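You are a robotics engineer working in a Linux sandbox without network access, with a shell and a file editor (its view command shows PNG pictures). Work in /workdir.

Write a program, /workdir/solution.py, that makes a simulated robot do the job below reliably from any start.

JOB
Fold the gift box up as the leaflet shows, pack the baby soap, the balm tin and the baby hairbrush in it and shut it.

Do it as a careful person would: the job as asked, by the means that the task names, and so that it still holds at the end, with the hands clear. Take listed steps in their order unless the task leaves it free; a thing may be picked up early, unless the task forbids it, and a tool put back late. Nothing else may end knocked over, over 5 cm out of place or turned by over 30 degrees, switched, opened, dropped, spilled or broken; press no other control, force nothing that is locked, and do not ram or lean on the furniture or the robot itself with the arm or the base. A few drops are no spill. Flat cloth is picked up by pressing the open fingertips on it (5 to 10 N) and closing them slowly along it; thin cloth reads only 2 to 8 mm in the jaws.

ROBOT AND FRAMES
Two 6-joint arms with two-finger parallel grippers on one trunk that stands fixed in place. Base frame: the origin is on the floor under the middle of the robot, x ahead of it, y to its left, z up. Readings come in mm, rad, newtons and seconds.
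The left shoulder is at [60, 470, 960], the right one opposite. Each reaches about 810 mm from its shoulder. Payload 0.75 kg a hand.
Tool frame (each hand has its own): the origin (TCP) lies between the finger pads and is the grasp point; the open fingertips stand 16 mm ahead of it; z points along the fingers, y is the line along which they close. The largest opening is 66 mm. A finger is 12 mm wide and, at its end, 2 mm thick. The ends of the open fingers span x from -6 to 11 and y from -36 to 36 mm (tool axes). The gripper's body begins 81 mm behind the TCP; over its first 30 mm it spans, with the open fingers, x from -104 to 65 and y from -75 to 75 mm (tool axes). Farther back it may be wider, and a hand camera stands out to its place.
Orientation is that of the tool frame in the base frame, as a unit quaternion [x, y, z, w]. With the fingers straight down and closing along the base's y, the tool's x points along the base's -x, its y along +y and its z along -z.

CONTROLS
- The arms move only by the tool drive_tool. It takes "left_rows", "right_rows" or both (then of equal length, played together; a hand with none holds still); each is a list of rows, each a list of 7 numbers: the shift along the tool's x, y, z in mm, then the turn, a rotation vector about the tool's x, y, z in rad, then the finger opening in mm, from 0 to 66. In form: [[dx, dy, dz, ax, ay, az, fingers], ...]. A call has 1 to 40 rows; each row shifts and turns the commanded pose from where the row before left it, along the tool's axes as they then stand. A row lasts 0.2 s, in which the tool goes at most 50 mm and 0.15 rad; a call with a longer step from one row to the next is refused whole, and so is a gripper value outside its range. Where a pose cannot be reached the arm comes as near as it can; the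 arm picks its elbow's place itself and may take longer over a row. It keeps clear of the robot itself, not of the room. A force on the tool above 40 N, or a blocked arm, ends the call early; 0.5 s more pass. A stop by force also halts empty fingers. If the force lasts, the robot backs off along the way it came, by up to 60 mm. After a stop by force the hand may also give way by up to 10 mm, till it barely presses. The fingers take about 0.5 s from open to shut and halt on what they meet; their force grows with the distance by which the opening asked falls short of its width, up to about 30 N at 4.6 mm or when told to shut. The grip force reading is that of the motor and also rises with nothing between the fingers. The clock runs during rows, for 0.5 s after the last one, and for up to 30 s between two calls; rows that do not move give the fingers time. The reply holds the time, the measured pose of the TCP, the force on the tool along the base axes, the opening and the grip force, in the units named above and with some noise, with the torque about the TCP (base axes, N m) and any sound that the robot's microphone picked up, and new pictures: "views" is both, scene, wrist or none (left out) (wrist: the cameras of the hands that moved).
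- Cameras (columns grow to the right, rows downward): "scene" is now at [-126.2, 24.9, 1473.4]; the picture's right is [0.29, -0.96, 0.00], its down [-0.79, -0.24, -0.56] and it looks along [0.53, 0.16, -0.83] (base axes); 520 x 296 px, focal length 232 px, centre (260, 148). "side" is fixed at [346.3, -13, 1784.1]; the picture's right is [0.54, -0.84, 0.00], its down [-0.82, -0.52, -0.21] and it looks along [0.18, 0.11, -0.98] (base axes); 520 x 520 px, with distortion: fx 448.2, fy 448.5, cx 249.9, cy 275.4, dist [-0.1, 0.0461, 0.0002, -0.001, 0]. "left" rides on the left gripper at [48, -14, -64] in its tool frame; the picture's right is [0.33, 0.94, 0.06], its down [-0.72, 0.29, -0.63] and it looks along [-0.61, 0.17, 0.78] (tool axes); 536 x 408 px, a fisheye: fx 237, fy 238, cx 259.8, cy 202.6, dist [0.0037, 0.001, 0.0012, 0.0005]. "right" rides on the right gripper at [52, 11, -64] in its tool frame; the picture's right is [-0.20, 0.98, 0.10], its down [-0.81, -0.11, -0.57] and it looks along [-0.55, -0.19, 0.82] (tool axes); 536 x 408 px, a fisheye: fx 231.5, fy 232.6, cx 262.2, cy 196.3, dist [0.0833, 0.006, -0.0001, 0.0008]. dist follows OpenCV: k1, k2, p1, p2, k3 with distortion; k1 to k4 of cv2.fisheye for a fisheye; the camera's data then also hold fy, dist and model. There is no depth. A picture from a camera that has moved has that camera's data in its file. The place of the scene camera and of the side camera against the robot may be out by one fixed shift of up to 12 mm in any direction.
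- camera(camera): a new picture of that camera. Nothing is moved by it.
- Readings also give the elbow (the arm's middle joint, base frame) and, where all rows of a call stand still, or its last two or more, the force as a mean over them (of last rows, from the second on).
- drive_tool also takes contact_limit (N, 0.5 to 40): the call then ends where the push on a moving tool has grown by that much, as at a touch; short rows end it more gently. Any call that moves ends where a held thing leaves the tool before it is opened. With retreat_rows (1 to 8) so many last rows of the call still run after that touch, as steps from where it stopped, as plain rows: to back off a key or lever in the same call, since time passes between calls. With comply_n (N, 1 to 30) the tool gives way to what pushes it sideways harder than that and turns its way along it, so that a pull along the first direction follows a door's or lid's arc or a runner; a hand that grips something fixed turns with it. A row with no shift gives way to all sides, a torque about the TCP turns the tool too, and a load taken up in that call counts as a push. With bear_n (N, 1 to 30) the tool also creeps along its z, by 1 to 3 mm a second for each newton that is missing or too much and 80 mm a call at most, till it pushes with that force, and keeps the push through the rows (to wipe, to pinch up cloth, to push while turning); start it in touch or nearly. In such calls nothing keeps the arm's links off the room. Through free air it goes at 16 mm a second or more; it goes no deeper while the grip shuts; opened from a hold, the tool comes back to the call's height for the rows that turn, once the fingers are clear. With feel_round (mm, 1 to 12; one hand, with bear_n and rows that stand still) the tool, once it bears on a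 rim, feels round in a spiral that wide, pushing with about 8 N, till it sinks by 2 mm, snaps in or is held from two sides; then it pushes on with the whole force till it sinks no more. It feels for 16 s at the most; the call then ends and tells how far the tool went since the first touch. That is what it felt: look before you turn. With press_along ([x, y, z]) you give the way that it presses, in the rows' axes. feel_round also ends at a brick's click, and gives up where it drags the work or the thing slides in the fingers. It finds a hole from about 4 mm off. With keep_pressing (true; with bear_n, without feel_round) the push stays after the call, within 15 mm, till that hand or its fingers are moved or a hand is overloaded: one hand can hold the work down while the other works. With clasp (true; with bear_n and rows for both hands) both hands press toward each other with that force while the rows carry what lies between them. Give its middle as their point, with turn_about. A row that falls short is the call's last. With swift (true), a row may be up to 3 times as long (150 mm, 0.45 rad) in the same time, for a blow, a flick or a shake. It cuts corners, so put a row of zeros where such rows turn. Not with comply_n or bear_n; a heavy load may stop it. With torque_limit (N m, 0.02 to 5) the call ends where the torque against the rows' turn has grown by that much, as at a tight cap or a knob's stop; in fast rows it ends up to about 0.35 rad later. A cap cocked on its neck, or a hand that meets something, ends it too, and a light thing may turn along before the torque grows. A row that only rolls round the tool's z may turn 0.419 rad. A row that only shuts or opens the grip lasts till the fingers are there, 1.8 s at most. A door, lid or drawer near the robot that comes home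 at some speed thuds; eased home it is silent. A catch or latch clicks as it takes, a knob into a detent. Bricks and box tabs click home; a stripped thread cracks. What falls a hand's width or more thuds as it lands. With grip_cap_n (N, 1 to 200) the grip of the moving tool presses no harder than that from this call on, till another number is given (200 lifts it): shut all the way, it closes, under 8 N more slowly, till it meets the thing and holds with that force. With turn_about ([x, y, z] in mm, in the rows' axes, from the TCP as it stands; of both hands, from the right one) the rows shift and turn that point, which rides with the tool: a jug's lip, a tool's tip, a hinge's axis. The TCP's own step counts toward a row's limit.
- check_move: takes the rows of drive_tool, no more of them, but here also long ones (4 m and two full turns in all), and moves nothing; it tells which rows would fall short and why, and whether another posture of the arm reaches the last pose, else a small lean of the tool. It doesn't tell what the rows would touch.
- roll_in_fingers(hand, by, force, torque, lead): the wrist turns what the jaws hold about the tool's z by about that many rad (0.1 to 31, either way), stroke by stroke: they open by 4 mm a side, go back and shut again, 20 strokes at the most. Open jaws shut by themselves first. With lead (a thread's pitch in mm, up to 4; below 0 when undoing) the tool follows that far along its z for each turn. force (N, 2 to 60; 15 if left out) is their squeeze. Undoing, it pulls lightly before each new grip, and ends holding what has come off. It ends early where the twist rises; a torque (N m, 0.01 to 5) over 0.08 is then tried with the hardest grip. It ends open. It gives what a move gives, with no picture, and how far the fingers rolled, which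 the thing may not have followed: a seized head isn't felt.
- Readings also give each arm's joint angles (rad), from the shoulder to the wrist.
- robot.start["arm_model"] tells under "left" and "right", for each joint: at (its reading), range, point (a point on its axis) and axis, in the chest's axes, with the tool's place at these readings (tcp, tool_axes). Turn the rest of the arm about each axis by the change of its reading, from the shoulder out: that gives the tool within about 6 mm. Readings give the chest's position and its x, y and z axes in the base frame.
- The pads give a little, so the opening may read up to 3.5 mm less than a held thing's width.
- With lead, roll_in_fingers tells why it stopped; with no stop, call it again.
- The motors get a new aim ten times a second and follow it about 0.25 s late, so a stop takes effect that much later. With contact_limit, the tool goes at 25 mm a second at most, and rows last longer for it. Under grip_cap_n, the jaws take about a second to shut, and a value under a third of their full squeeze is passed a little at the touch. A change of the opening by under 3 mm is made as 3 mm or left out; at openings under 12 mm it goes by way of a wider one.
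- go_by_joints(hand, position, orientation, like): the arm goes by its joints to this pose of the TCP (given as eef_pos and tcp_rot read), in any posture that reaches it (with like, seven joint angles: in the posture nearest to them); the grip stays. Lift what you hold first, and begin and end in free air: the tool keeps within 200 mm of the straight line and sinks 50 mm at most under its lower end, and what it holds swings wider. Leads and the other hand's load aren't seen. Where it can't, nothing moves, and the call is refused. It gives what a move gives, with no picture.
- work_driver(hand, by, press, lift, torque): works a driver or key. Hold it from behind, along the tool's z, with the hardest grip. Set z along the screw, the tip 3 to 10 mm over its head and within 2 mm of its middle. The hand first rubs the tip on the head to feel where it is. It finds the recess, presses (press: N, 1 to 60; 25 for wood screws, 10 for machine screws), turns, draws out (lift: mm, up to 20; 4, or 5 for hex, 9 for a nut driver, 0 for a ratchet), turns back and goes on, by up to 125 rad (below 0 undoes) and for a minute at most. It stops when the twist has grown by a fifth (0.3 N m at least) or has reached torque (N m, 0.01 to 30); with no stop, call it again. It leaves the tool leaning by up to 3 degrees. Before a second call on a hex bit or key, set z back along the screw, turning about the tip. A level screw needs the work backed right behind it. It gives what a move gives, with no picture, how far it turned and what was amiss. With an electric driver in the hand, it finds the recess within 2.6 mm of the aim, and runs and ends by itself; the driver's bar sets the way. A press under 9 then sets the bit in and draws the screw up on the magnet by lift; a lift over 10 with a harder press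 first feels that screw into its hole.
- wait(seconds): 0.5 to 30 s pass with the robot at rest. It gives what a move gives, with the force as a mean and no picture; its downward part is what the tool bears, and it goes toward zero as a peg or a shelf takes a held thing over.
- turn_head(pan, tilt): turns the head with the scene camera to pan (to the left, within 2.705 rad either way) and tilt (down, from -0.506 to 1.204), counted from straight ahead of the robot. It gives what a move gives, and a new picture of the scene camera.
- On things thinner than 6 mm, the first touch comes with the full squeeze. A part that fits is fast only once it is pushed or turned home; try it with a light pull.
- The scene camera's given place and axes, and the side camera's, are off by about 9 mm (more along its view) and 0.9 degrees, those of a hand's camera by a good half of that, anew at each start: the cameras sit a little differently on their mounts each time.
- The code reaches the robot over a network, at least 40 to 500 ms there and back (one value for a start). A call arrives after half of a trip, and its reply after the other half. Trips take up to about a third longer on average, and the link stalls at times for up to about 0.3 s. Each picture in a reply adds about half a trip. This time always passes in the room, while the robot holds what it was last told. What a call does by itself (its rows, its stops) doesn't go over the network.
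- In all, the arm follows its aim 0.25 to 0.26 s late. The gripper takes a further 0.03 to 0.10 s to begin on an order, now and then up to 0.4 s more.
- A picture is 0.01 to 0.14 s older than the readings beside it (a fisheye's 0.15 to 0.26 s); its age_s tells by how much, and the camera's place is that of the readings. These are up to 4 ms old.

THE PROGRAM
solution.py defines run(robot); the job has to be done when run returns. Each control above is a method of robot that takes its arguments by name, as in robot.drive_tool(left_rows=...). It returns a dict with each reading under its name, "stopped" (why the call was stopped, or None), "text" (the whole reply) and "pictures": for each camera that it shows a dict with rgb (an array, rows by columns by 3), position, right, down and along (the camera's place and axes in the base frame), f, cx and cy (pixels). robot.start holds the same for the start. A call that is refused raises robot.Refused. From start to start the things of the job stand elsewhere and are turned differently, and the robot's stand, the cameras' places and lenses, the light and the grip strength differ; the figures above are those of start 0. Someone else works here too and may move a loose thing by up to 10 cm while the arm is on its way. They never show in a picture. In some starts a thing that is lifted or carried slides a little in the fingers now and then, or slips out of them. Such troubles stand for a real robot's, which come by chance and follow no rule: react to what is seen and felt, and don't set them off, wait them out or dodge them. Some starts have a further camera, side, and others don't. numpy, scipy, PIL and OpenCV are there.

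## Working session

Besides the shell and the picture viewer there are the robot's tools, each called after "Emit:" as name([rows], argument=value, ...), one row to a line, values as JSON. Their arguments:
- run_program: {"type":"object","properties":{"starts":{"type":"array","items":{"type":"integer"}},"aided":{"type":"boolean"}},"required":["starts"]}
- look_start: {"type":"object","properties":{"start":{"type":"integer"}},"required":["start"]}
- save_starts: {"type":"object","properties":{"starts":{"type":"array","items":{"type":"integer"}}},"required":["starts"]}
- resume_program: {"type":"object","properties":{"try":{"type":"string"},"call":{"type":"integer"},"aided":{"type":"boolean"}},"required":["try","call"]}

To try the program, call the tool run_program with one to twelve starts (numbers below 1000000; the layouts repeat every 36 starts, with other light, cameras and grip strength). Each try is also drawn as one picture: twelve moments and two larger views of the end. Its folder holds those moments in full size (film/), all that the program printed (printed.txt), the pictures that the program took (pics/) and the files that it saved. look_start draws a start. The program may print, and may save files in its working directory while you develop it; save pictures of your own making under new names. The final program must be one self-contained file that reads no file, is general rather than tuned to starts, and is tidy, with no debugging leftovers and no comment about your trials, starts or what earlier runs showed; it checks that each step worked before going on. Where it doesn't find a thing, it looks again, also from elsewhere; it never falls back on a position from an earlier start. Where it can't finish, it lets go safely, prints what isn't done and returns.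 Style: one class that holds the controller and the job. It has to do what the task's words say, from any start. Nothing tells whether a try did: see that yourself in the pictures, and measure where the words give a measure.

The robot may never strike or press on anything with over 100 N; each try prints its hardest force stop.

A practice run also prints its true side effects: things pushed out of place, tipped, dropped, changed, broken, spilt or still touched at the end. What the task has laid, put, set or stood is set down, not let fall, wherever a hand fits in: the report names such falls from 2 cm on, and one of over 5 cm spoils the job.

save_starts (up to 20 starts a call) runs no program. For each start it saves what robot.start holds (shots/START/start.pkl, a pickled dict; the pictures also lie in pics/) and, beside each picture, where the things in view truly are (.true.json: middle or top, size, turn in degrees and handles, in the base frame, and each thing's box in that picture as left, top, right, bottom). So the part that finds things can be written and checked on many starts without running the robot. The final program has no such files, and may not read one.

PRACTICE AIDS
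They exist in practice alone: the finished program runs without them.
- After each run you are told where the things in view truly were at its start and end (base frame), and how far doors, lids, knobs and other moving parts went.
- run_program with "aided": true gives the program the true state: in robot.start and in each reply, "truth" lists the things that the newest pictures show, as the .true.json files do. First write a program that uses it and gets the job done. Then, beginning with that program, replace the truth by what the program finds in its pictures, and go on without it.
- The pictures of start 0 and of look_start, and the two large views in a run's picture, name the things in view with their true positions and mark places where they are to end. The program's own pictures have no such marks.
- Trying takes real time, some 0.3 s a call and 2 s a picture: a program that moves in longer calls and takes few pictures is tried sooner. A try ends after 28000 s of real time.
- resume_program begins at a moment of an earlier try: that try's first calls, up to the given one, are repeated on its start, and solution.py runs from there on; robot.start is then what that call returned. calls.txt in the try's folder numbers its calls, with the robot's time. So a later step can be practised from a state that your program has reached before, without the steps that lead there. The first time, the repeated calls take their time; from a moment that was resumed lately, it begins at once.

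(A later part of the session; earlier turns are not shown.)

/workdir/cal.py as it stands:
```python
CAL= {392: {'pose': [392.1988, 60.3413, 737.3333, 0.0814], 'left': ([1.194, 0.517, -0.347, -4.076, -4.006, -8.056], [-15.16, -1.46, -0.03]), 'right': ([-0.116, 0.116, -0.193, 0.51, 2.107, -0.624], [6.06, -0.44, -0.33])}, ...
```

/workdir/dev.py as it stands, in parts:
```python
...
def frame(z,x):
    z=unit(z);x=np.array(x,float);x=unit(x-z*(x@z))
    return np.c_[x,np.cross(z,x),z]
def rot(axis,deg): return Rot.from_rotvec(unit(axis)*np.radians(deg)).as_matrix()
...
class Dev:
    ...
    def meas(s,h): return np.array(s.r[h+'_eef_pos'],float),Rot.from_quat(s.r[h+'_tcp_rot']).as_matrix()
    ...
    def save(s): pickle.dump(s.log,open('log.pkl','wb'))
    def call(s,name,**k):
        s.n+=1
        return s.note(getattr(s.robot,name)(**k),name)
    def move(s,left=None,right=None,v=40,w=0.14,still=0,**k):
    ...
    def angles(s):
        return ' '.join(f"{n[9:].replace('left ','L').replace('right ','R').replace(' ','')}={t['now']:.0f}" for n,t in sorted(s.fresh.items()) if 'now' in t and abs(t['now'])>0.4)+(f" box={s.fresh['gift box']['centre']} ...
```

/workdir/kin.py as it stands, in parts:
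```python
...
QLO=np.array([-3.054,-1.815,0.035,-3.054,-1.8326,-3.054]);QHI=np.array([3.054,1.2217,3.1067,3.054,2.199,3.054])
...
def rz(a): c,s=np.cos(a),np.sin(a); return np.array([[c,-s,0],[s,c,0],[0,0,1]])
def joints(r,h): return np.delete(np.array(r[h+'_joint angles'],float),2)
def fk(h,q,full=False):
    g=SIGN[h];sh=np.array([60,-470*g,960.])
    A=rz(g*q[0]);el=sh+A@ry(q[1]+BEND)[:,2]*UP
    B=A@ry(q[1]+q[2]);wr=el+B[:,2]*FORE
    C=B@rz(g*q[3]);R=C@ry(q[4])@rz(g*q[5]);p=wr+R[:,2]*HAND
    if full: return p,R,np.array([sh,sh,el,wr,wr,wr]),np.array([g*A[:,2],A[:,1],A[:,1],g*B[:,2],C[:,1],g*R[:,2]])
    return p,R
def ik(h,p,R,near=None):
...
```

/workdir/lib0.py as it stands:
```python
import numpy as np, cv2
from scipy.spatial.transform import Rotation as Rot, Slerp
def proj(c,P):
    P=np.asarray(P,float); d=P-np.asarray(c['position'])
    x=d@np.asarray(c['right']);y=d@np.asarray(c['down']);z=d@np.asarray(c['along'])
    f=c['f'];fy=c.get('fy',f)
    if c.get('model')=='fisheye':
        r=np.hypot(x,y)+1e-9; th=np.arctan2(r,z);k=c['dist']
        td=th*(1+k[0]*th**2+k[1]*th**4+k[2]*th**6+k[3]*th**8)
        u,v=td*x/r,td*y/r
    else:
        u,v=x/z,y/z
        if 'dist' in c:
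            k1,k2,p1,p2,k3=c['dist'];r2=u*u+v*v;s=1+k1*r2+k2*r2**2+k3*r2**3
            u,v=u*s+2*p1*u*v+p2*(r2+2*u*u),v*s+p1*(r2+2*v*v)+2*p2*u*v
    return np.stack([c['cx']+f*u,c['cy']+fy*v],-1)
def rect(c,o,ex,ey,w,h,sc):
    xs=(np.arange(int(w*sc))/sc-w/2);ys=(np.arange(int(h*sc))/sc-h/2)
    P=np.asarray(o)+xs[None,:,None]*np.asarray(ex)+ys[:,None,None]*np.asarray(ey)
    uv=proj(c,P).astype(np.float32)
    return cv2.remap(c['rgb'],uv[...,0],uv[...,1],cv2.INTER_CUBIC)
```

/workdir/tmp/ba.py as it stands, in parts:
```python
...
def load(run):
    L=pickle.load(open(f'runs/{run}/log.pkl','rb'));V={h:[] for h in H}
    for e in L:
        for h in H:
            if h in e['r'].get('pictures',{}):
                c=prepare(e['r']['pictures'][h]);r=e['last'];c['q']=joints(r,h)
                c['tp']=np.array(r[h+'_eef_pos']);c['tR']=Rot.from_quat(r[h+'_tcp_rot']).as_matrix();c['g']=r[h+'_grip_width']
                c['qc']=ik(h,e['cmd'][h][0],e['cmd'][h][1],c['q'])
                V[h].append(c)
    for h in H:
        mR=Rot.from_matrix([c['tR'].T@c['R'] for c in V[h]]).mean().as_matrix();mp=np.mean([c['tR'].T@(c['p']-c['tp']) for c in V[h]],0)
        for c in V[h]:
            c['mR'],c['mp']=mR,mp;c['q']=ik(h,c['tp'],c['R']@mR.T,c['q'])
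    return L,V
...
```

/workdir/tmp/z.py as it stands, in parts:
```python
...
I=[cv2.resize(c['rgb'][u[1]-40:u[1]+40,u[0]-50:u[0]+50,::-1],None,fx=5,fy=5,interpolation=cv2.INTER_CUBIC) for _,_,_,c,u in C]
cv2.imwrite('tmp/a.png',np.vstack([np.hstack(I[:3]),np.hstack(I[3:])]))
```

Emit:
run_program(starts=[32], aided=true)

```text
start 32: the program ran to its end; ended at 98 s after 41 calls; force stops 1, the hardest at 54 N; side effects: the hand isn't clear of gift box; picture: runs/007_start32/film.png
truly, at the start (base frame, mm): gift box middle [457.0, 95.0, 740.0], turned 14.0 degrees; baby soap middle [346.0, -157.0, 750.0], turned 79.0 degrees; gift box inside top [457.0, 97.0, 741.0], turned 14.0 degrees; balm tin middle [319.0, -75.0, 748.0], turned 162.0 degrees; baby hairbrush middle [639.0, -236.0, 748.0], turned 158.0 degrees; gift box left side middle [349.0, 68.0, 740.0], turned to 0.0 degrees (shut 90.0, open 0.0); gift box left back ear middle [322.0, 181.0, 740.0], turned to 0.0 degrees (shut 90.0, open 0.0); gift box left front ear middle [378.0, -46.0, 740.0], turned to -0.0 degrees (shut 90.0, open 0.0); gift box inner wall middle [498.0, -72.0, 740.0], turned to 0.0 degrees (shut 90.0, open 0.0); gift box back wall middle [429.0, 208.0, 740.0], turned to -0.0 degrees (shut 90.0, open 0.0); gift box front wall middle [485.0, -18.0, 740.0], turned to -0.0 degrees (shut 90.0, open 0.0); gift box wall top middle [492.0, -45.0, 740.0], turned to -0.0 degrees (shut 90.0, open 0.0); gift box right side middle [565.0, 122.0, 740.0], turned to 0.0 degrees (shut 90.0, open 0.0); gift box left lid wing middle [304.0, 294.0, 740.0], turned to 0.0 degrees (shut 90.0, open 0.0); gift box lid middle [402.0, 315.0, 740.0], turned to 0.0 degrees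 (shut 90.0, open 0.0); gift box right back ear middle [537.0, 234.0, 740.0], turned to 0.0 degrees (shut 90.0, open 0.0)
truly, at the end (base frame, mm): gift box middle [464.0, 88.0, 740.0], turned 14.0 degrees; baby soap middle [346.0, -157.0, 750.0], turned 79.0 degrees; gift box inside top [464.0, 90.0, 741.0], turned 14.0 degrees; balm tin middle [319.0, -75.0, 748.0], turned 162.0 degrees; baby hairbrush middle [639.0, -236.0, 748.0], turned 158.0 degrees; gift box back wall middle [437.0, 201.0, 740.0], turned to -0.0 degrees (shut 90.0, open 0.0); gift box left side middle [356.0, 62.0, 740.0], turned to 0.1 degrees (shut 90.0, open 0.0); gift box left back ear middle [329.0, 174.0, 740.0], turned to 0.1 degrees (shut 90.0, open 0.0); gift box right side middle [572.0, 114.0, 740.0], turned to 0.0 degrees (shut 90.0, open 0.0); gift box right back ear middle [545.0, 227.0, 740.0], turned to 0.1 degrees (shut 90.0, open 0.0); gift box front wall middle [492.0, -25.0, 740.0], turned to 0.1 degrees (shut 90.0, open 0.0); gift box lid middle [410.0, 309.0, 740.0], turned to -0.0 degrees (shut 90.0, open 0.0); gift box wall top middle [498.0, -52.0, 740.0], turned to -0.0 degrees (shut 90.0, open 0.0); gift box left front ear middle [384.0, -52.0, 740.0], turned to 0.0 degrees (shut 90.0, open 0.0); gift box right front ear middle [600.0, 0.0, 740.0], turned to 0.0 degrees (shut 90.0, open 0.0); gift box left lid wing middle [311.0, 288.0, 740.0], turned to 0.0 degrees (shut 90.0, open 0.0)
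truly, parts that move: gift box left side turns from 90 (shut) to 0 (open) degrees: 0 at the start, 0 to 0.1 on the way, 0.1 at the end; gift box left back ear turns from 90 (shut) to 0 (open) degrees: 0 at the start, 0 to 0.1 on the way, 0.1 at the end; gift box left front ear turns from 90 (shut) to 0 (open) degrees: -0 at the start, -0 to -0 on the way, 0 at the end; gift box inner wall turns from 90 (shut) to 0 (open) degrees: 0 at the start, 0 to 0 on the way, 0 at the end; gift box back wall turns from 90 (shut) to 0 (open) degrees: -0 at the start, -0 to 0.1 on the way, -0 at the end; gift box front wall turns from 90 (shut) to 0 (open) degrees: -0 at the start, -0 to 0.1 on the way, 0.1 at the end; gift box wall top turns from 90 (shut) to 0 (open) degrees: -0 at the start, -0 to -0 on the way, -0 at the end; gift box right side turns from 90 (shut) to 0 (open) degrees: 0 at the start, 0 to 0 on the way, 0 at the end
tre': [402.0, 315.0, 740.0], 'moves': 'turns', 'axis': [0.97, 0.24, 0.0], 'pivot': [423.0, 231.0, 740.0], 'now': 0.0, 'shut_open': [90.0, 0.0]}, {'name': 'gift box right side', 'centre': [565.0, 122.0, 740.0], 'moves': 'turns', 'axis': [0.24, -0.97, 0.0], 'pivot': [541.0, 116.0, 740.0], 'now': 0.0, 'shut_open': [90.0, 0.0]}, {'name': 'gift box left lid wing', 'centre': [304.0, 294.0, 740.0], 'handles': [[287.0, 302.0, 740.0]], 'moves': 'turns', 'axis': [-0.24, 0.97, 0.0], 'pivot': [323.0, 296.0, 740.0], 'now': 0.0, 'shut_open': [90.0, 0.0]}], 'pictures': {}}
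above [ -7.  -2. -21.   6.  -2.  -7.] [-8.6  4.1 -7.7] [-1.87, 1.51, 0.81] [0.05, 0.05, -0.04] 69.1
770 [ -3.  -7. -13.   3.  -6.  -4.] [-6.9  4.4 -7.6] [-2.1, 1.51, 0.82] [0.05, 0.05, -0.02] 71.4
760 [ -3.   9.  -9.   3. -10.  -5.] [-3.4  1.4  1.3] [-6.13, 5.45, 15.01] [0.14, 0.17, -0.01] 73.3
755 [-3. 19. -8.  3. -9. -6.] [-1.7 -0.1  6.3] [-6.9, 6.79, 20.53] [0.23, 0.21, 0.0] 75.0
750 [ -3.  28.  -8.   3. -13.  -5.] [-0.3 -1.3 11.4] [-8.87, 7.99, 23.88] [0.25, 0.24, -0.01] 76.7
745 [ -3.  38.  -7.   2. -10.  -4.] [ 1.4 -2.7 16.4] [-10.03, 8.65, 27.65] [0.28, 0.23, 0.01] 78.4
740 [ -3.  46.  -4.   4. -13.  -6.] [ 3.4 -4.7 21.3] [-11.54, 9.66, 31.55] [0.29, 0.26, 0.02] 80.1
  stopped: stopped in row 4 (left hand): the force on the tool passed its limit at 54 N (the readings are from after the stop); the commanded pose is now the measured one
730 [-0. -1.  1.  2. -0. -2.] [0. 0. 0.] [-7.4, 4.2, 23.6] [0.17, 0.17, 0.03] 81.7
740 [ -1.  36.  17.   0. -15.  -5.] [ 8.  -7.7 21.8] [-5.7, 6.25, 24.39] [0.24, 0.2, -0.01] 84.4
750 [-1. 15. 16. -4. -1. -1.] [ 6.9 -6.6 12.2] [3.67, -3.62, 8.01] [0.02, -0.02, 0.01] 86.3
790 [ -1. -17.   2.  -6.  -5.   1.] [-2.5  1.4 -8.3] [2.08, -1.7, -1.56] [-0.08, -0.03, -0.01] 89.6
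  stopped: stopped in row 11 (left hand): the force on the tool changed by as much as was asked; the commanded pose now lies on the row's line, as far along as the tool got
['clock: 92.8', 'left_eef_pos: [441.7, 128.0, 762.2]'] ['stops so far: 1, the hardest at 54 N', "stopped in row 11 (left hand): the force on the tool changed by as much as was asked; the commanded pose now lies on the row's line, as far along as the tool got"]
c [-1. -1.  2.  1. -2.  1.] [0. 0. 0.] [0.7, 0.2, 3.6] [-0.03, -0.05, 0.03] 92.8
790 [ -2. -17.   8.  -0.  -7.   2.] [-1.   0.2 -7. ] [2.48, -1.81, -1.9] [-0.03, -0.08, 0.05] 95.5
790 [ -2.  10.   9.   6. -14.  -4.] [ 2. -2.  6.] [0.15, -0.16, 0.93] [0.07, 0.04, -0.03] 97.7
```

```bash
cd /workdir; head -28 runs/007_start32/printed.txt | cut -c1-260
```

```text
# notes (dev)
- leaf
go [ -4. -30.   0.   3.  -5.  -9.] [ -2.8   0.7 -14.4] [2.0, -1.7, -0.3] [0.03, 0.04, 0.0] 2.0
0.06 [  4. -30.   1.   2.   1.   3.] [  0.7   2.2 -12.5] [1.6, -2.6, -1.2] [-0.02, -0.02, -0.01] 4.5
0.12 [  4. -26.   0.   6.   7.   3.] [  1.5   1.9 -10.9] [1.7, -2.4, -1.4] [-0.04, -0.06, 0.03] 7.0
0.06 [ -2.  -4. -15.  -7. -10.   4.] [-6.1  4.  -7.1] [-1.9, 1.5, 0.0] [0.01, 0.06, -0.04] 9.5
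0 [  1.  -4. -15.  -9.  -7.   9.] [-5.5  4.1 -7.6] [0.2, 1.8, 0.9] [0.03, 0.07, 0.01] 12.0
-0.06 [  1.  -5. -14.  -6.  -6.   3.] [-5.5  3.3 -8. ] [-1.4, 0.6, -0.2] [0.05, 0.07, 0.06] 14.4
-0.05 [  5. -16.  -4.  -3.   3.   8.] [-0.4  3.1 -9. ] [1.0, 0.1, 0.4] [-0.03, -0.06, 0.02] 15.7
-0.04 [  5. -25.  -5.  -2.   6.   6.] [ -0.6   2.8 -13.5] [2.7, -1.5, -1.0] [0.0, -0.06, 0.0] 17.0
-0.03 [  1. -29.  -3.   8.   3.  -2.] [ -1.    2.2 -14.5] [3.0, -1.7, 0.0] [0.02, -0.06, -0.03] 18.3
0.06 [ 2.  1. -6.  4.  8.  4.] [ 0.8  1.5 -1.2] [0.6, 0.3, 0.6] [-0.02, -0.07, 0.0] 22.2
-0.06 [ -5. -27. -20.   3.  -6.  -8.] [ -6.8   2.7 -20.8] [1.1, -1.0, -1.0] [0.02, 0.05, 0.05] 27.9
fast [-4. -4.  0. 12.  4. -5.] [ 0.3 -0.4 -1.3] [0.0, -0.6, 2.0] [-0.03, -0.06, -0.08] 29.2
wait [-4. -4. -1. 12.  4. -5.] [ 0.1 -0.3 -1.8] [0.1, -0.22, 0.79] [-0.01, -0.1, -0.06] 33.1
go [ 1. -5.  2.  3. -9. -0.] [ 0.  -1.5 -2.3] [0.8, 1.1, 0.9] [-0.06, 0.04, 0.01] 35.0
0.06 [  4. -30.   1.   2.   3.   6.] [  0.6  -1.9 -12.9] [1.5, 1.9, -0.4] [0.05, -0.1, 0.03] 37.5
0.12 [  3. -31.   5.   3.  -0.   3.] [  0.9  -1.  -11.7] [2.4, 2.4, -0.4] [0.06, -0.06, 0.01] 40.0
0.06 [ -0.   1. -22.  -1.  -1.   3.] [-5.2 -4.7 -6.3] [-1.5, -1.3, -0.2] [-0.04, 0.07, -0.02] 42.5
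0 [ -4.  -2. -17.   3.  -7.  -0.] [-5.9 -3.6 -6.9] [-2.0, -2.1, 1.0] [-0.03, 0.09, 0.02] 45.0
-0.06 [ -1.  -8. -11.  -3. -13.  -4.] [-5.3 -3.3 -8.1] [-0.7, -1.2, 0.9] [-0.02, 0.04, -0.03] 47.5
-0.05 [  2. -18.  -1.  11.  -1.  -1.] [ 0.1 -2.2 -9.2] [1.2, 2.3, -0.1] [-0.06, -0.01, -0.05] 48.7
-0.04 [  1. -30.  -3.   7.   7.   4.] [ -0.1  -1.8 -14.3] [2.0, 2.8, 0.1] [0.04, -0.05, 0.02] 50.0
-0.03 [  1. -29.  -7.   6.   7.  -0.] [ -1.   -2.9 -15.5] [2.6, 2.3, -1.8] [0.04, -0.05, 0.0] 51.3
0.06 [ 2. -6.  6.  6. -3.  1.] [ 1.4 -0.5 -1.7] [0.4, -0.9, 0.7] [0.05, -0.09, 0.02] 55.2
-0.06 [  1. -29. -14.   1.  -6.   5.] [ -4.1  -3.7 -20. ] [1.3, 0.7, -1.6] [-0.03, 0.05, 0.0] 60.9
fast [ 1. -4. -7.  3.  7.  4.] [-0.2 -1.5 -3.3] [0.0, 1.1, 1.0] [0.04, -0.06, -0.04] 62.4
wait [ 1. -4. -7. -0.  4.  7.] [-0.8 -1.9 -4.1] [-0.41, -0.25, 0.5] [0.08, -0.06, 0.01] 66.3
```

```bash
cd /workdir
cat > dev2.py <<'E'
class Exp(Dev):
    def __init__(s,robot,key):
        super().__init__(robot);s.cal=CAL[key];s.setbox(s.cal['pose']);s.off={h:np.zeros(3) for h in H};s.goal={}
        if robot.start['clock']>1:
            for h in H: s.cmd[h][2]=round(s.cmd[h][2]) if s.r[h+'_gripper_force']<3 else 0
            s.see('resume');s.rebox()
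    def setbox(s,pose): s.bp=np.array(pose[:3],float);s.bR=rz(pose[3])
    def rebox(s):
        T=s.fresh;M={'gift box':('centre',0,0),'gift box left side':('pivot',-86.5,0),'gift box right side':('pivot',86.5,0),'gift box front wall':('pivot',0,-91.6),'gift box back wall':('pivot',0,91.5)}
        K=[k for k in M if k in T];a=np.array([M[k][1:] for k in K]);b=np.array([T[k][M[k][0]][:2] for k in K])
        y=np.radians(T['gift box']['yaw']) if 'gift box' in T else np.arctan2(s.bR[1,0],s.bR[0,0])
        x=least_squares(lambda x:np.r_[(a@rz(x[2])[:2,:2].T+x[:2]-b).ravel(),(x[2]-y)*(57 if 'gift box' in T else 1)],[0,0,y]).x
        s.setbox([x[0],x[1],s.bp[2],x[2]])
    def toread(s,h,p,R):
        o,b=s.cal[h];q=ik(h,p-b,R,joints(s.r,h))
        assert q is not None,('unreachable',h,p)
        q=q-np.radians(o)
        if (q<QLO).any() or (q>QHI).any(): print('  LIMIT',h,q)
        return fk(h,q)
    def true(s,h):
        o,b=s.cal[h];p,R=fk(h,ik(h,*s.meas(h),joints(s.r,h))+np.radians(o));return p+b,R
    def tip(s,h,f=0):
        p,R=s.true(h);return s.bR.T@(p+R@[3.5,f*s.r[h+'_grip_width']/2,16]-s.bp)
    def wp(s,h,t):
        p,R,g,f=(tuple(t)+(0,))[:4];R=s.bR@R
        p,R=s.toread(h,s.bp+s.bR@np.array(p,float)-R@[3.5,f*g/2,16],R);s.goal[h]=p
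        return (p+s.off[h],R,g)
    def go(s,left=None,right=None,fix=0,**k):
        W={h:[s.wp(h,t) for t in (x if isinstance(x,list) else [x])] for h,x in (('left',left),('right',right)) if x is not None}
        r=s.move(**W,**k)
        for i in range(fix):
            E={h:s.goal[h]-s.meas(h)[0] for h in W};E={h:e for h,e in E.items() if np.linalg.norm(e)>1.0}
            if not E: break
            for h in E: s.off[h]=s.off[h]+E[h]
            r=s.move(**{h:(s.cmd[h][0]+E[h],) for h in E})
        return r
    def rel(s,h,d,**k): return s.move(**{h:(s.cmd[h][0]+s.bR@np.array(d,float),)},**k)
    def see(s,tag='',cams=('side',),fl=0,fr=0):
        T={}
        for c in cams: s.call('camera',camera=c);T.update(s.fresh);s.log[-1]['tag']=tag
        s.fresh=T
        print(f'#{s.n}',tag,'L',s.tip('left',fl).round(),(s.bR.T@s.r['left_force']).round(),'R',s.tip('right',fr).round(),(s.bR.T@s.r['right_force']).round(),s.angles())
def hand(yaw,lean=0,roll=0,spin=0):
    """fingers down, heading yaw (deg, box frame), leaning so that the tips point ahead; roll: tips point to the left of heading"""
    return rot(Z,yaw)@rot(X,roll)@rot(Y,-lean)@rot(Z,spin)@frame(-Z,-X)
E
cat > mk.sh <<'E'
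cat dev.py kin.py vis.py cal.py dev2.py $1 > solution.py
E
cat > show.py <<'E'
import sys,pickle,glob
from lib0 import *
# usage: show.py run cam [first last step] ; rectified crop round the box for side cam
run=sorted(glob.glob(f'runs/{sys.argv[1]}*'))[-1];L=pickle.load(open(run+'/log.pkl','rb'));cams=sys.argv[2].split(',')
I=[];b=None
for i,e in enumerate(L):
    for t in e['r'].get('truth') or []:
        if t['name']=='gift box': b=t['centre']
    for cam in cams:
        c=e['r'].get('pictures',{}).get(cam)
        if c is None or i==0: continue
        im=c['rgb']
        if cam in('side','scene'):
            u=proj(c,np.array(b)+[0,0,30]);w=105 if cam=='side' else 70
            im=cv2.warpAffine(im,np.array([[200/w,0,200-u[0]*200/w],[0,200/w,152-u[1]*200/w]]),(400,304),flags=cv2.INTER_CUBIC)
        else: im=cv2.resize(im[::-1,::-1],(400,304),interpolation=cv2.INTER_AREA)
        im=(255*(im[:,:,::-1]/255.)**.75).astype(np.uint8).copy();cv2.putText(im,f"{i} {e['tag']}",(3,14),0,.5,(0,255,255),1);I.append(im)
if len(sys.argv)>3: I=eval('I['+sys.argv[3]+']')
I+=[I[0]*0]*(-len(I)%4) if len(I)>4 else []
cv2.imwrite('tmp/a.png',np.vstack([np.hstack(I[i:i+4]) for i in range(0,len(I),4)]))
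E
cat > e4.py <<'E'
def run(robot):
    d=Exp(robot,392)
    try:
        RL=hand(-80,40);RR=hand(90,30,-12)
        d.go(left=([20,130,150],RL,0),right=([-60,-120,150],RR,66))
        d.go(left=([-20,70,15],RL,0),right=([-146,-30,15],RR,66,1),fix=3);d.see('above',fr=1)
        d.go(left=([-20,70,-9],RL,0),right=([-146,-30,-2],RR,66,1),v=4,still=2);d.see('down',('side','right'),fr=1)
        for p in ([-136,-30,-1],[-128,-30,0],[-127,-30,6],[-127,-30,12],[-126,-30,20],[-115,-30,28]):
            d.go(right=(p,RR,66,1),v=3,still=2);d.see(str(p),('side','right'),fr=1)
        for p in ([-88,-30,34],[-75,-30,32],[-62,-30,24]):
            d.go(right=(p,RR,66,1),v=5,still=2);d.see(str(p),('side','right'),fr=1)
            d.go(right=([-130,-30,30],RR,66,1),v=8,still=2);d.see('back',('side','right'),fr=1)
        d.call('wait',seconds=20);d.see('wait',('side','right'),fr=1)
    finally: d.save()
E
sh mk.sh e4.py
```

```text
(no output)
```

Emit:
run_program(starts=[26], aided=true)

```text
start 26: the program ran to its end; ended at 74 s after 48 calls; force stops 0; side effects: gift box is still touched; picture: runs/008_start26/film.png
truly, at the start (base frame, mm): gift box middle [392.0, 60.0, 737.0], turned 5.0 degrees; baby soap middle [384.0, -190.0, 747.0], turned -95.0 degrees; gift box inside top [392.0, 62.0, 739.0], turned 5.0 degrees; balm tin middle [253.0, -188.0, 747.0], turned -15.0 degrees; baby hairbrush middle [520.0, -233.0, 746.0], turned 85.0 degrees; gift box left side middle [281.0, 51.0, 737.0], turned to 0.0 degrees (shut 90.0, open 0.0); gift box front wall middle [402.0, -56.0, 737.0], turned to -0.0 degrees (shut 90.0, open 0.0); gift box left front ear middle [291.0, -66.0, 737.0], turned to -0.0 degrees (shut 90.0, open 0.0);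 gift box back wall middle [383.0, 176.0, 737.0], turned to -0.0 degrees (shut 90.0, open 0.0); gift box left back ear middle [272.0, 167.0, 737.0], turned to 0.0 degrees (shut 90.0, open 0.0); gift box wall top middle [404.0, -83.0, 737.0], turned to -0.0 degrees (shut 90.0, open 0.0); gift box right side middle [503.0, 69.0, 737.0], turned to 0.0 degrees (shut 90.0, open 0.0); gift box inner wall middle [406.0, -111.0, 737.0], turned to 0.0 degrees (shut 90.0, open 0.0); gift box right front ear middle [513.0, -48.0, 737.0], turned to -0.0 degrees (shut 90.0, open 0.0); gift box right back ear middle [493.0, 185.0, 737.0], turned to 0.0 degrees (shut 90.0, open 0.0); gift box lid middle [374.0, 287.0, 737.0], turned to 0.0 degrees (shut 90.0, open 0.0)
truly, at the end (base frame, mm): gift box middle [398.0, 53.0, 737.0], turned 5.0 degrees; baby soap middle [384.0, -190.0, 747.0], turned -95.0 degrees; gift box inside top [398.0, 55.0, 739.0], turned 5.0 degrees; balm tin middle [253.0, -188.0, 747.0], turned -15.0 degrees; baby hairbrush middle [520.0, -233.0, 746.0], turned 85.0 degrees; gift box back wall middle [388.0, 169.0, 737.0], turned to 0.0 degrees (shut 90.0, open 0.0); gift box left side middle [287.0, 44.0, 737.0], turned to 0.0 degrees (shut 90.0, open 0.0); gift box left front ear middle [297.0, -73.0, 737.0], turned to -0.0 degrees (shut 90.0, open 0.0); gift box left back ear middle [278.0, 160.0, 737.0], turned to 0.0 degrees (shut 90.0, open 0.0); gift box right back ear middle [499.0, 178.0, 737.0], turned to 0.0 degrees (shut 90.0, open 0.0); gift box front wall middle [407.0, -63.0, 737.0], turned to 0.0 degrees (shut 90.0, open 0.0); gift box lid middle [379.0, 280.0, 737.0], turned to -0.0 degrees (shut 90.0, open 0.0); gift box right side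 middle [509.0, 62.0, 737.0], turned to 0.0 degrees (shut 90.0, open 0.0); gift box wall top middle [410.0, -90.0, 737.0], turned to -0.0 degrees (shut 90.0, open 0.0); gift box left lid wing middle [278.0, 275.0, 737.0], turned to 0.0 degrees (shut 90.0, open 0.0); gift box inner wall middle [412.0, -118.0, 737.0], turned to -0.0 degrees (shut 90.0, open 0.0)
truly, parts that move: gift box left side turns from 90 (shut) to 0 (open) degrees: 0 at the start, 0 to 0 on the way, 0 at the end; gift box front wall turns from 90 (shut) to 0 (open) degrees: -0 at the start, -0 to -0 on the way, 0 at the end; gift box left front ear turns from 90 (shut) to 0 (open) degrees: -0 at the start, -0 to -0 on the way, -0 at the end; gift box back wall turns from 90 (shut) to 0 (open) degrees: -0 at the start, -0 to -0 on the way, 0 at the end; gift box left back ear turns from 90 (shut) to 0 (open) degrees: 0 at the start, 0 to 0 on the way, 0 at the end; gift box wall top turns from 90 (shut) to 0 (open) degrees: -0 at the start, -0 to -0 on the way, -0 at the end; gift box right side turns from 90 (shut) to 0 (open) degrees: 0 at the start, 0 to 0 on the way, 0 at the end; gift box inner wall turns from 90 (shut) to 0 (open) degrees: 0 at the start, 0 to 0 on the way, -0 at the end
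#6 above L [-19.  70.  14.] [-0.  0.  0.] R [-144.  -29.   14.] [ 1.  1. -0.]  box=[392.0, 60.0, 737.0] 5.0 t0
#9 down L [-16.  66.   4.] [-6.  7. 20.] R [-145.  -28.    2.] [ 1. -0.  1.]  box=[397.0, 55.0, 737.0] 5.0 t0
#12 [-136, -30, -1] L [-15.  65.   4.] [-4.  4. 18.] R [-143.  -29.    1.] [-4. -2.  3.]  box=[397.0, 54.0, 737.0] 5.0 t0
#15 [-128, -30, 0] L [-15.  65.   4.] [-4.  5. 18.] R [-139.  -27.    1.] [-5. -3.  4.]  box=[397.0, 54.0, 737.0] 5.0 t0
#18 [-127, -30, 6] L [-15.  65.   4.] [-4.  4. 17.] R [-132.  -31.    1.] [-1. -2.  1.]  box=[397.0, 54.0, 737.0] 5.0 t0
#21 [-127, -30, 12] L [-15.  65.   4.] [-4.  3. 16.] R [-132.  -33.    1.] [-0.  1. -1.]  box=[397.0, 54.0, 737.0] 5.0 t0
#24 [-126, -30, 20] L [-15.  65.   4.] [-2.  3. 18.] R [-131.  -34.    6.] [-1.  0. -2.]  box=[397.0, 54.0, 737.0] 5.0 t0
#27 [-115, -30, 28] L [-15.  65.   4.] [-3.  4. 16.] R [-121.  -35.   14.] [-0. -1. -1.]  box=[397.0, 54.0, 737.0] 5.0 t0
#30 [-88, -30, 34] L [-14.  65.   4.] [-3.  3. 16.] R [-93. -31.  33.] [-2. -2.  1.]  box=[397.0, 54.0, 737.0] 5.0 t0
#33 back L [-14.  64.   4.] [-3.  3. 16.] R [-132.  -31.   20.] [ 2.  3. -2.]  box=[398.0, 54.0, 737.0] 5.0 t0
#36 [-75, -30, 32] L [-14.  64.   4.] [-2.  2. 15.] R [-79. -30.  33.] [-2. -2.  0.]  box=[398.0, 54.0, 737.0] 5.0 t0
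#39 back L [-14.  64.   4.] [-2.  2. 16.] R [-133.  -32.   20.] [ 2.  3. -2.]  box=[398.0, 54.0, 737.0] 5.0 t0
#42 [-62, -30, 24] L [-14.  64.   4.] [-3.  2. 15.] R [-65. -30.  24.] [-2. -2.  1.]  box=[398.0, 54.0, 737.0] 5.0 t0
#45 back L [-14.  64.   4.] [-2.  3. 15.] R [-132.  -31.   20.] [ 2.  3. -1.]  box=[398.0, 53.0, 737.0] 5.0 t0
#48 wait L [-14.  64.   4.] [-2.  0. 14.] R [-132.  -31.   20.] [ 2.  2. -2.]  box=[398.0, 53.0, 737.0] 5.0 t0
```

```bash
cd /workdir; cat > e5.py <<'E'
def run(robot):
    d=Dev(robot);rng=np.random.default_rng(2)
    try:
        D=frame(-Z,-X);zt=d.truth['gift box']['foot_top_z'][0]
        d.move(right=([300,-400,1000],D))
        h='left'
        for p,lean in (([400,100,830],35),([480,0,830],45),([330,200,830],0),([360,80,830],10)):
            R=rot(Z,-60)@rot(Y,-lean)@D;p=np.array(p,float)
            d.move(left=(p,R,0));q0=ik(h,p,R,joints(d.r,h))
            for i in range(36):
                v=[2,5,12,30][i%4]
                dq=rng.uniform(-1,1,6)*[.05,.04,.04,.08,.08,.08]*(0.6 if v==2 else 1)
                d.move(left=fk(h,q0+dq),v=v);d.log[-1]['tag']=('free',v,lean)
        # stiffness against the bare table
        b=np.array(d.truth['gift box']['centre']);R=rot(Z,-40)@rot(Y,-35)@D;p=np.array([b[0]+165,b[1]+130,zt+14.])
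        d.move(left=(p+[0,0,60],R));d.move(left=(p,R),v=5);q0=ik(h,p,R,joints(d.r,h))
        for i in range(60):
            dq=np.array([0,.03,.025,0,.02,0])+rng.uniform(-1,1,6)*[.025,.016,.016,.03,.035,.02]
            r=d.move(left=fk(h,q0+dq),v=4,still=3);d.log[-1]['tag']=('press',0,0)
            if r['stopped']: break
        d.move(left=(p+[0,0,100],R))
    finally: d.save()
E
cat dev.py kin.py e5.py > solution.py
cat > tmp/id.py <<'E'
import sys,pickle,glob
for f in('dev','kin'): exec(open(f+'.py').read())
for run in glob.glob('runs/009*'):
    L=pickle.load(open(run+'/log.pkl','rb'));h='left';D=[];Pp=[];print(run)
    for a,e in zip(L,L[1:]):
        if not isinstance(e['tag'],tuple) or e['r']['stopped']: continue
        q=joints(e['last'],h);err=(ik(h,e['cmd'][h][0],e['cmd'][h][1],q)-q)*1000;dq=(q-joints(a['last'],h))*1000
        p,R,P,Ax=fk(h,q,True);tip=p+R@[3.5,0,16];J=np.cross(Ax,(tip-P)/1000)
        F=np.array(e['r'].get('left_mean force',e['r']['left_force']))
        (D if e['tag'][0]=='free' else Pp).append(np.r_[e['tag'][1:],err,dq,-J@F,F,tip])
    D=np.array(D);Pp=np.array(Pp)
    f=lambda m,j:'%4.0f±%1.0f'%(D[m,2+j].mean(),D[m,2+j].std()) if m.any() else '   -  '
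    for col,vals in((0,(2,5,12,30)),(1,(35,45,0,10))):
        for v in vals: print(col,'%2d'%v,' | '.join(f((D[:,col]==v)&(D[:,8+j]>4),j)+f((D[:,col]==v)&(D[:,8+j]<-4),j) for j in range(6)))
    print(len(Pp),'F',Pp[:,20:23].mean(0),Pp[:,20:23].std(0),Pp[:,23:].std(0))
    for j in range(5):
        A=np.c_[Pp[:,14+j],np.ones(len(Pp))];x=np.linalg.lstsq(A,Pp[:,2+j])[0];k=np.polyfit(Pp[:,2+j],Pp[:,14+j],1)[0]*1000;print(j,'kp',round(1000/x[0]),round(k),'zero',x[1].round(),'res',(A@x-Pp[:,2+j]).std().round(1),Pp[:,2+j].std().round(1),Pp[:,2+j].mean().round(1),Pp[:,14+j].mean().round(2))
E
```

```text
(no output)
```

Emit:
run_program(starts=[26,35], aided=true)

```text
start 26: the program ran to its end; ended at 379 s after 185 calls; force stops 1, the hardest at 43 N; side effects: none; picture: runs/009_start26/film.png
truly, at the start (base frame, mm): gift box middle [392.0, 60.0, 737.0], turned 5.0 degrees; baby soap middle [384.0, -190.0, 747.0], turned -95.0 degrees; gift box inside top [392.0, 62.0, 739.0], turned 5.0 degrees; balm tin middle [253.0, -188.0, 747.0], turned -15.0 degrees; baby hairbrush middle [520.0, -233.0, 746.0], turned 85.0 degrees; gift box left side middle [281.0, 51.0, 737.0], turned to 0.0 degrees (shut 90.0, open 0.0); gift box front wall middle [402.0, -56.0, 737.0], turned to -0.0 degrees (shut 90.0, open 0.0); gift box left front ear middle [291.0, -66.0, 737.0], turned to -0.0 degrees (shut 90.0, open 0.0); gift box back wall middle [383.0, 176.0, 737.0], turned to -0.0 degrees (shut 90.0, open 0.0); gift box left back ear middle [272.0, 167.0, 737.0], turned to 0.0 degrees (shut 90.0, open 0.0); gift box wall top middle [404.0, -83.0, 737.0], turned to -0.0 degrees (shut 90.0, open 0.0); gift box right side middle [503.0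, 69.0, 737.0], turned to 0.0 degrees (shut 90.0, open 0.0); gift box inner wall middle [406.0, -111.0, 737.0], turned to 0.0 degrees (shut 90.0, open 0.0); gift box right front ear middle [513.0, -48.0, 737.0], turned to -0.0 degrees (shut 90.0, open 0.0); gift box right back ear middle [493.0, 185.0, 737.0], turned to 0.0 degrees (shut 90.0, open 0.0); gift box lid middle [374.0, 287.0, 737.0], turned to 0.0 degrees (shut 90.0, open 0.0)
truly, at the end (base frame, mm): gift box middle [392.0, 60.0, 737.0], turned 5.0 degrees; baby soap middle [384.0, -190.0, 747.0], turned -95.0 degrees; gift box inside top [392.0, 62.0, 739.0], turned 5.0 degrees; balm tin middle [253.0, -188.0, 747.0], turned -15.0 degrees; baby hairbrush middle [520.0, -233.0, 746.0], turned 85.0 degrees; gift box right back ear middle [493.0, 185.0, 737.0], turned to 0.0 degrees (shut 90.0, open 0.0); gift box right side middle [503.0, 69.0, 737.0], turned to 0.0 degrees (shut 90.0, open 0.0); gift box right lid wing middle [474.0, 298.0, 737.0], turned to 0.0 degrees (shut 90.0, open 0.0); gift box back wall middle [383.0, 176.0, 737.0], turned to -0.0 degrees (shut 90.0, open 0.0); gift box lid middle [374.0, 287.0, 737.0], turned to 0.0 degrees (shut 90.0, open 0.0); gift box right front ear middle [513.0, -48.0, 737.0], turned to -0.0 degrees (shut 90.0, open 0.0); gift box left back ear middle [272.0, 167.0, 737.0], turned to 0.0 degrees (shut 90.0, open 0.0); gift box lid flap middle [365.0, 393.0, 737.0], turned to 0.0 degrees (shut 90.0, open 0.0); gift box front wall middle [402.0, -56.0, 737.0], turned to -0.0 degrees (shut 90.0, open 0.0); leaflet middle [851.0, 150.0, 868.0], turned -100.0 degrees; gift box left lid wing middle [273.0, 282.0, 737.0], turned to 0.0 degrees (shut 90.0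, open 0.0)
truly, parts that move: gift box left side turns from 90 (shut) to 0 (open) degrees: 0 at the start, 0 to 0 on the way, 0 at the end; gift box front wall turns from 90 (shut) to 0 (open) degrees: -0 at the start, -0 to -0 on the way, -0 at the end; gift box left front ear turns from 90 (shut) to 0 (open) degrees: -0 at the start, -0 to -0 on the way, -0 at the end; gift box back wall turns from 90 (shut) to 0 (open) degrees: -0 at the start, -0 to -0 on the way, -0 at the end; gift box left back ear turns from 90 (shut) to 0 (open) degrees: 0 at the start, 0 to 0 on the way, 0 at the end; gift box wall top turns from 90 (shut) to 0 (open) degrees: -0 at the start, -0 to -0 on the way, -0 at the end; gift box right side turns from 90 (shut) to 0 (open) degrees: 0 at the start, 0 to 0 on the way, 0 at the end; gift box inner wall turns from 90 (shut) to 0 (open) degrees: 0 at the start, 0 to 0 on the way, 0 at the end
  stopped: stopped in row 7 (left hand): the force on the tool passed its limit at 43 N (the readings are from after the stop); the commanded pose is now the measured one

start 35: the program ran to its end; ended at 342 s after 185 calls; force stops 1, the hardest at 45 N; side effects: none; picture: runs/009_start35/film.png
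truly, at the start (base frame, mm): gift box middle [371.0, 126.0, 745.0], turned 4.0 degrees; baby soap middle [466.0, -284.0, 754.0], turned 80.0 degrees; gift box inside top [371.0, 128.0, 746.0], turned 4.0 degrees; balm tin middle [319.0, -122.0, 754.0], turned -130.0 degrees; baby hairbrush middle [633.0, -150.0, 753.0], turned -95.0 degrees; gift box left side middle [260.0, 119.0, 745.0], turned to 0.0 degrees (shut 90.0, open 0.0); gift box back wall middle [363.0, 242.0, 745.0], turned to -0.0 degrees (shut 90.0, open 0.0); gift box left back ear middle [253.0, 235.0, 745.0], turned to 0.0 degrees (shut 90.0, open 0.0); gift box front wall middle [378.0, 10.0, 745.0], turned to -0.0 degrees (shut 90.0, open 0.0); gift box left front ear middle [268.0, 2.0, 745.0], turned to -0.0 degrees (shut 90.0, open 0.0); gift box wall top middle [380.0, -18.0, 745.0], turned to -0.0 degrees (shut 90.0, open 0.0); gift box right side middle [482.0, 134.0, 745.0], turned to 0.0 degrees (shut 90.0, open 0.0); gift box inner wall middle [382.0, -45.0, 745.0], turned to 0.0 degrees (shut 90.0, open 0.0); gift box right back ear middle [474.0, 249.0, 745.0], turned to 0.0 degrees (shut 90.0, open 0.0); gift box right front ear middle [489.0, 16.0, 745.0], turned to -0.0 degrees (shut 90.0, open 0.0); gift box lid middle [356.0, 353.0, 745.0], turned to 0.0 degrees (shut 90.0, open 0.0)
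truly, at the end (base frame, mm): gift box middle [371.0, 126.0, 745.0], turned 4.0 degrees; baby soap middle [466.0, -284.0, 754.0], turned 80.0 degrees; gift box inside top [371.0, 128.0, 746.0], turned 4.0 degrees; balm tin middle [319.0, -122.0, 754.0], turned -130.0 degrees; baby hairbrush middle [633.0, -150.0, 753.0], turned -95.0 degrees; gift box right back ear middle [474.0, 249.0, 745.0], turned to 0.0 degrees (shut 90.0, open 0.0); gift box right lid wing middle [457.0, 363.0, 745.0], turned to 0.0 degrees (shut 90.0, open 0.0); gift box right side middle [482.0, 134.0, 745.0], turned to 0.0 degrees (shut 90.0, open 0.0); gift box back wall middle [363.0, 242.0, 745.0], turned to -0.0 degrees (shut 90.0, open 0.0); gift box lid middle [356.0, 353.0, 745.0], turned to 0.0 degrees (shut 90.0, open 0.0); gift box right front ear middle [489.0, 16.0, 745.0], turned to -0.0 degrees (shut 90.0, open 0.0); leaflet middle [797.0, 162.0, 876.0], turned -75.0 degrees; gift box lid flap middle [349.0, 459.0, 745.0], turned to 0.0 degrees (shut 90.0, open 0.0); gift box left back ear middle [253.0, 235.0, 745.0], turned to 0.0 degrees (shut 90.0, open 0.0); gift box left lid wing middle [255.0, 350.0, 745.0], turned to 0.0 degrees (shut 90.0, open 0.0); gift box front wall middle [378.0, 10.0, 745.0], turned to -0.0 degrees (shut 90.0, open 0.0)
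truly, parts that move: gift box left side turns from 90 (shut) to 0 (open) degrees: 0 at the start, 0 to 0 on the way, 0 at the end; gift box back wall turns from 90 (shut) to 0 (open) degrees: -0 at the start, -0 to -0 on the way, -0 at the end; gift box left back ear turns from 90 (shut) to 0 (open) degrees: 0 at the start, 0 to 0 on the way, 0 at the end; gift box front wall turns from 90 (shut) to 0 (open) degrees: -0 at the start, -0 to -0 on the way, -0 at the end; gift box left front ear turns from 90 (shut) to 0 (open) degrees: -0 at the start, -0 to -0 on the way, -0 at the end; gift box wall top turns from 90 (shut) to 0 (open) degrees: -0 at the start, -0 to -0 on the way, -0 at the end; gift box right side turns from 90 (shut) to 0 (open) degrees: 0 at the start, 0 to 0 on the way, 0 at the end; gift box inner wall turns from 90 (shut) to 0 (open) degrees: 0 at the start, 0 to 0 on the way, 0 at the end
  stopped: stopped in row 5 (left hand): the force on the tool passed its limit at 45 N (the readings are from after the stop); the commanded pose is now the measured one
```

```bash
cd /workdir; python3 tmp/id.py
```

```text
runs/009_start26
0  2    4±2  -1±2 |   11±2 -16±3 |    2±4  -8±4 |   -8±12 -11±9 |    7±6  -4±6 |    5±12   8±10
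0  5    4±2  -1±2 |   11±4 -13±9 |    6±4 -10±4 |   -6±8  -7±11 |    2±5  -2±6 |    4±11   7±11
0 12    4±2  -1±3 |    8±9 -15±5 |    4±6 -13±3 |   -7±10 -15±11 |    5±6  -3±6 |    7±10   9±14
0 30    3±4  -0±4 |    8±9 -13±8 |    3±5 -13±4 |   -8±8 -11±13 |    7±5  -5±6 |   13±10   4±12
1 35    2±3  -2±2 |    9±9 -12±7 |    6±2  -8±2 |  -11±12 -13±12 |   -0±4  -9±3 |    6±13  15±14
1 45    2±2  -0±2 |    6±7 -20±11 |    7±6 -10±5 |   -9±12 -12±17 |    3±4  -7±4 |    4±17   5±15
1  0    6±2   0±2 |   11±1 -11±2 |    2±4 -11±2 |   -6±2 -12±3 |   10±3   0±4 |   10±4   6±5
1 10    4±2  -0±2 |   14±3 -13±5 |    1±5 -13±5 |   -2±3  -6±3 |    9±4   2±4 |    7±4   0±2
32 F [-1.2  2.1 20.1] [7.7 5.  5.4] [0.5 0.4 0.6]
0 kp 71 70 zero -3.0 res 2.4 15.4 7.1 0.7
1 kp 297 195 zero 2.0 res 5.0 8.5 39.3 11.09
2 kp 314 249 zero -3.0 res 4.0 8.9 15.4 5.68
3 kp -103 -2 zero -67.0 res 13.0 13.2 -63.6 -0.35
4 kp 100 80 zero -3.0 res 4.8 10.7 9.0 1.26
runs/009_start35
0  2    4±2   0±2 |    8±4 -18±3 |    4±5  -6±4 |   -8±11  -6±9 |    2±5  -5±7 |    5±12   5±13
0  5    4±2   1±2 |    8±2 -17±4 |    6±4  -9±5 |   -5±10  -6±10 |   -1±6  -5±6 |    7±10   4±12
0 12    3±2   1±2 |   11±2 -18±5 |    5±4 -10±5 |   -3±7  -9±10 |    3±6  -6±5 |    8±10   6±9
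0 30    2±4   1±3 |    9±4 -18±5 |    4±5  -9±5 |   -2±8  -4±12 |    4±6  -8±5 |    7±12   0±12
1 35    2±4  -1±2 |    9±4 -16±1 |    6±4  -6±4 |   -6±14  -3±17 |   -3±4  -9±3 |    4±15   7±17
1 45    3±3   1±2 |    6±2 -25±2 |    8±5  -6±4 |   -5±10  -6±12 |   -0±3 -12±3 |    2±15  -1±12
1  0    6±3   2±2 |    9±2 -14±3 |    4±3 -10±3 |   -5±3 -10±2 |    7±4  -2±4 |   12±4   6±3
1 10    3±2   1±2 |   10±4 -19±3 |    1±4 -11±6 |   -1±3  -5±3 |    6±6  -1±5 |    8±3   3±5
32 F [-2.6  2.8 22.8] [8.7 3.9 6.1] [0.5 0.4 0.4]
0 kp 73 68 zero 1.0 res 4.0 15.4 11.5 0.77
1 kp 276 191 zero -4.0 res 4.5 8.0 36.9 11.25
2 kp 312 241 zero 0.0 res 4.5 9.4 17.4 5.32
3 kp -106 -3 zero -54.0 res 12.9 13.1 -48.8 -0.53
4 kp 110 78 zero -9.0 res 4.6 8.5 -9.3 -0.08
```

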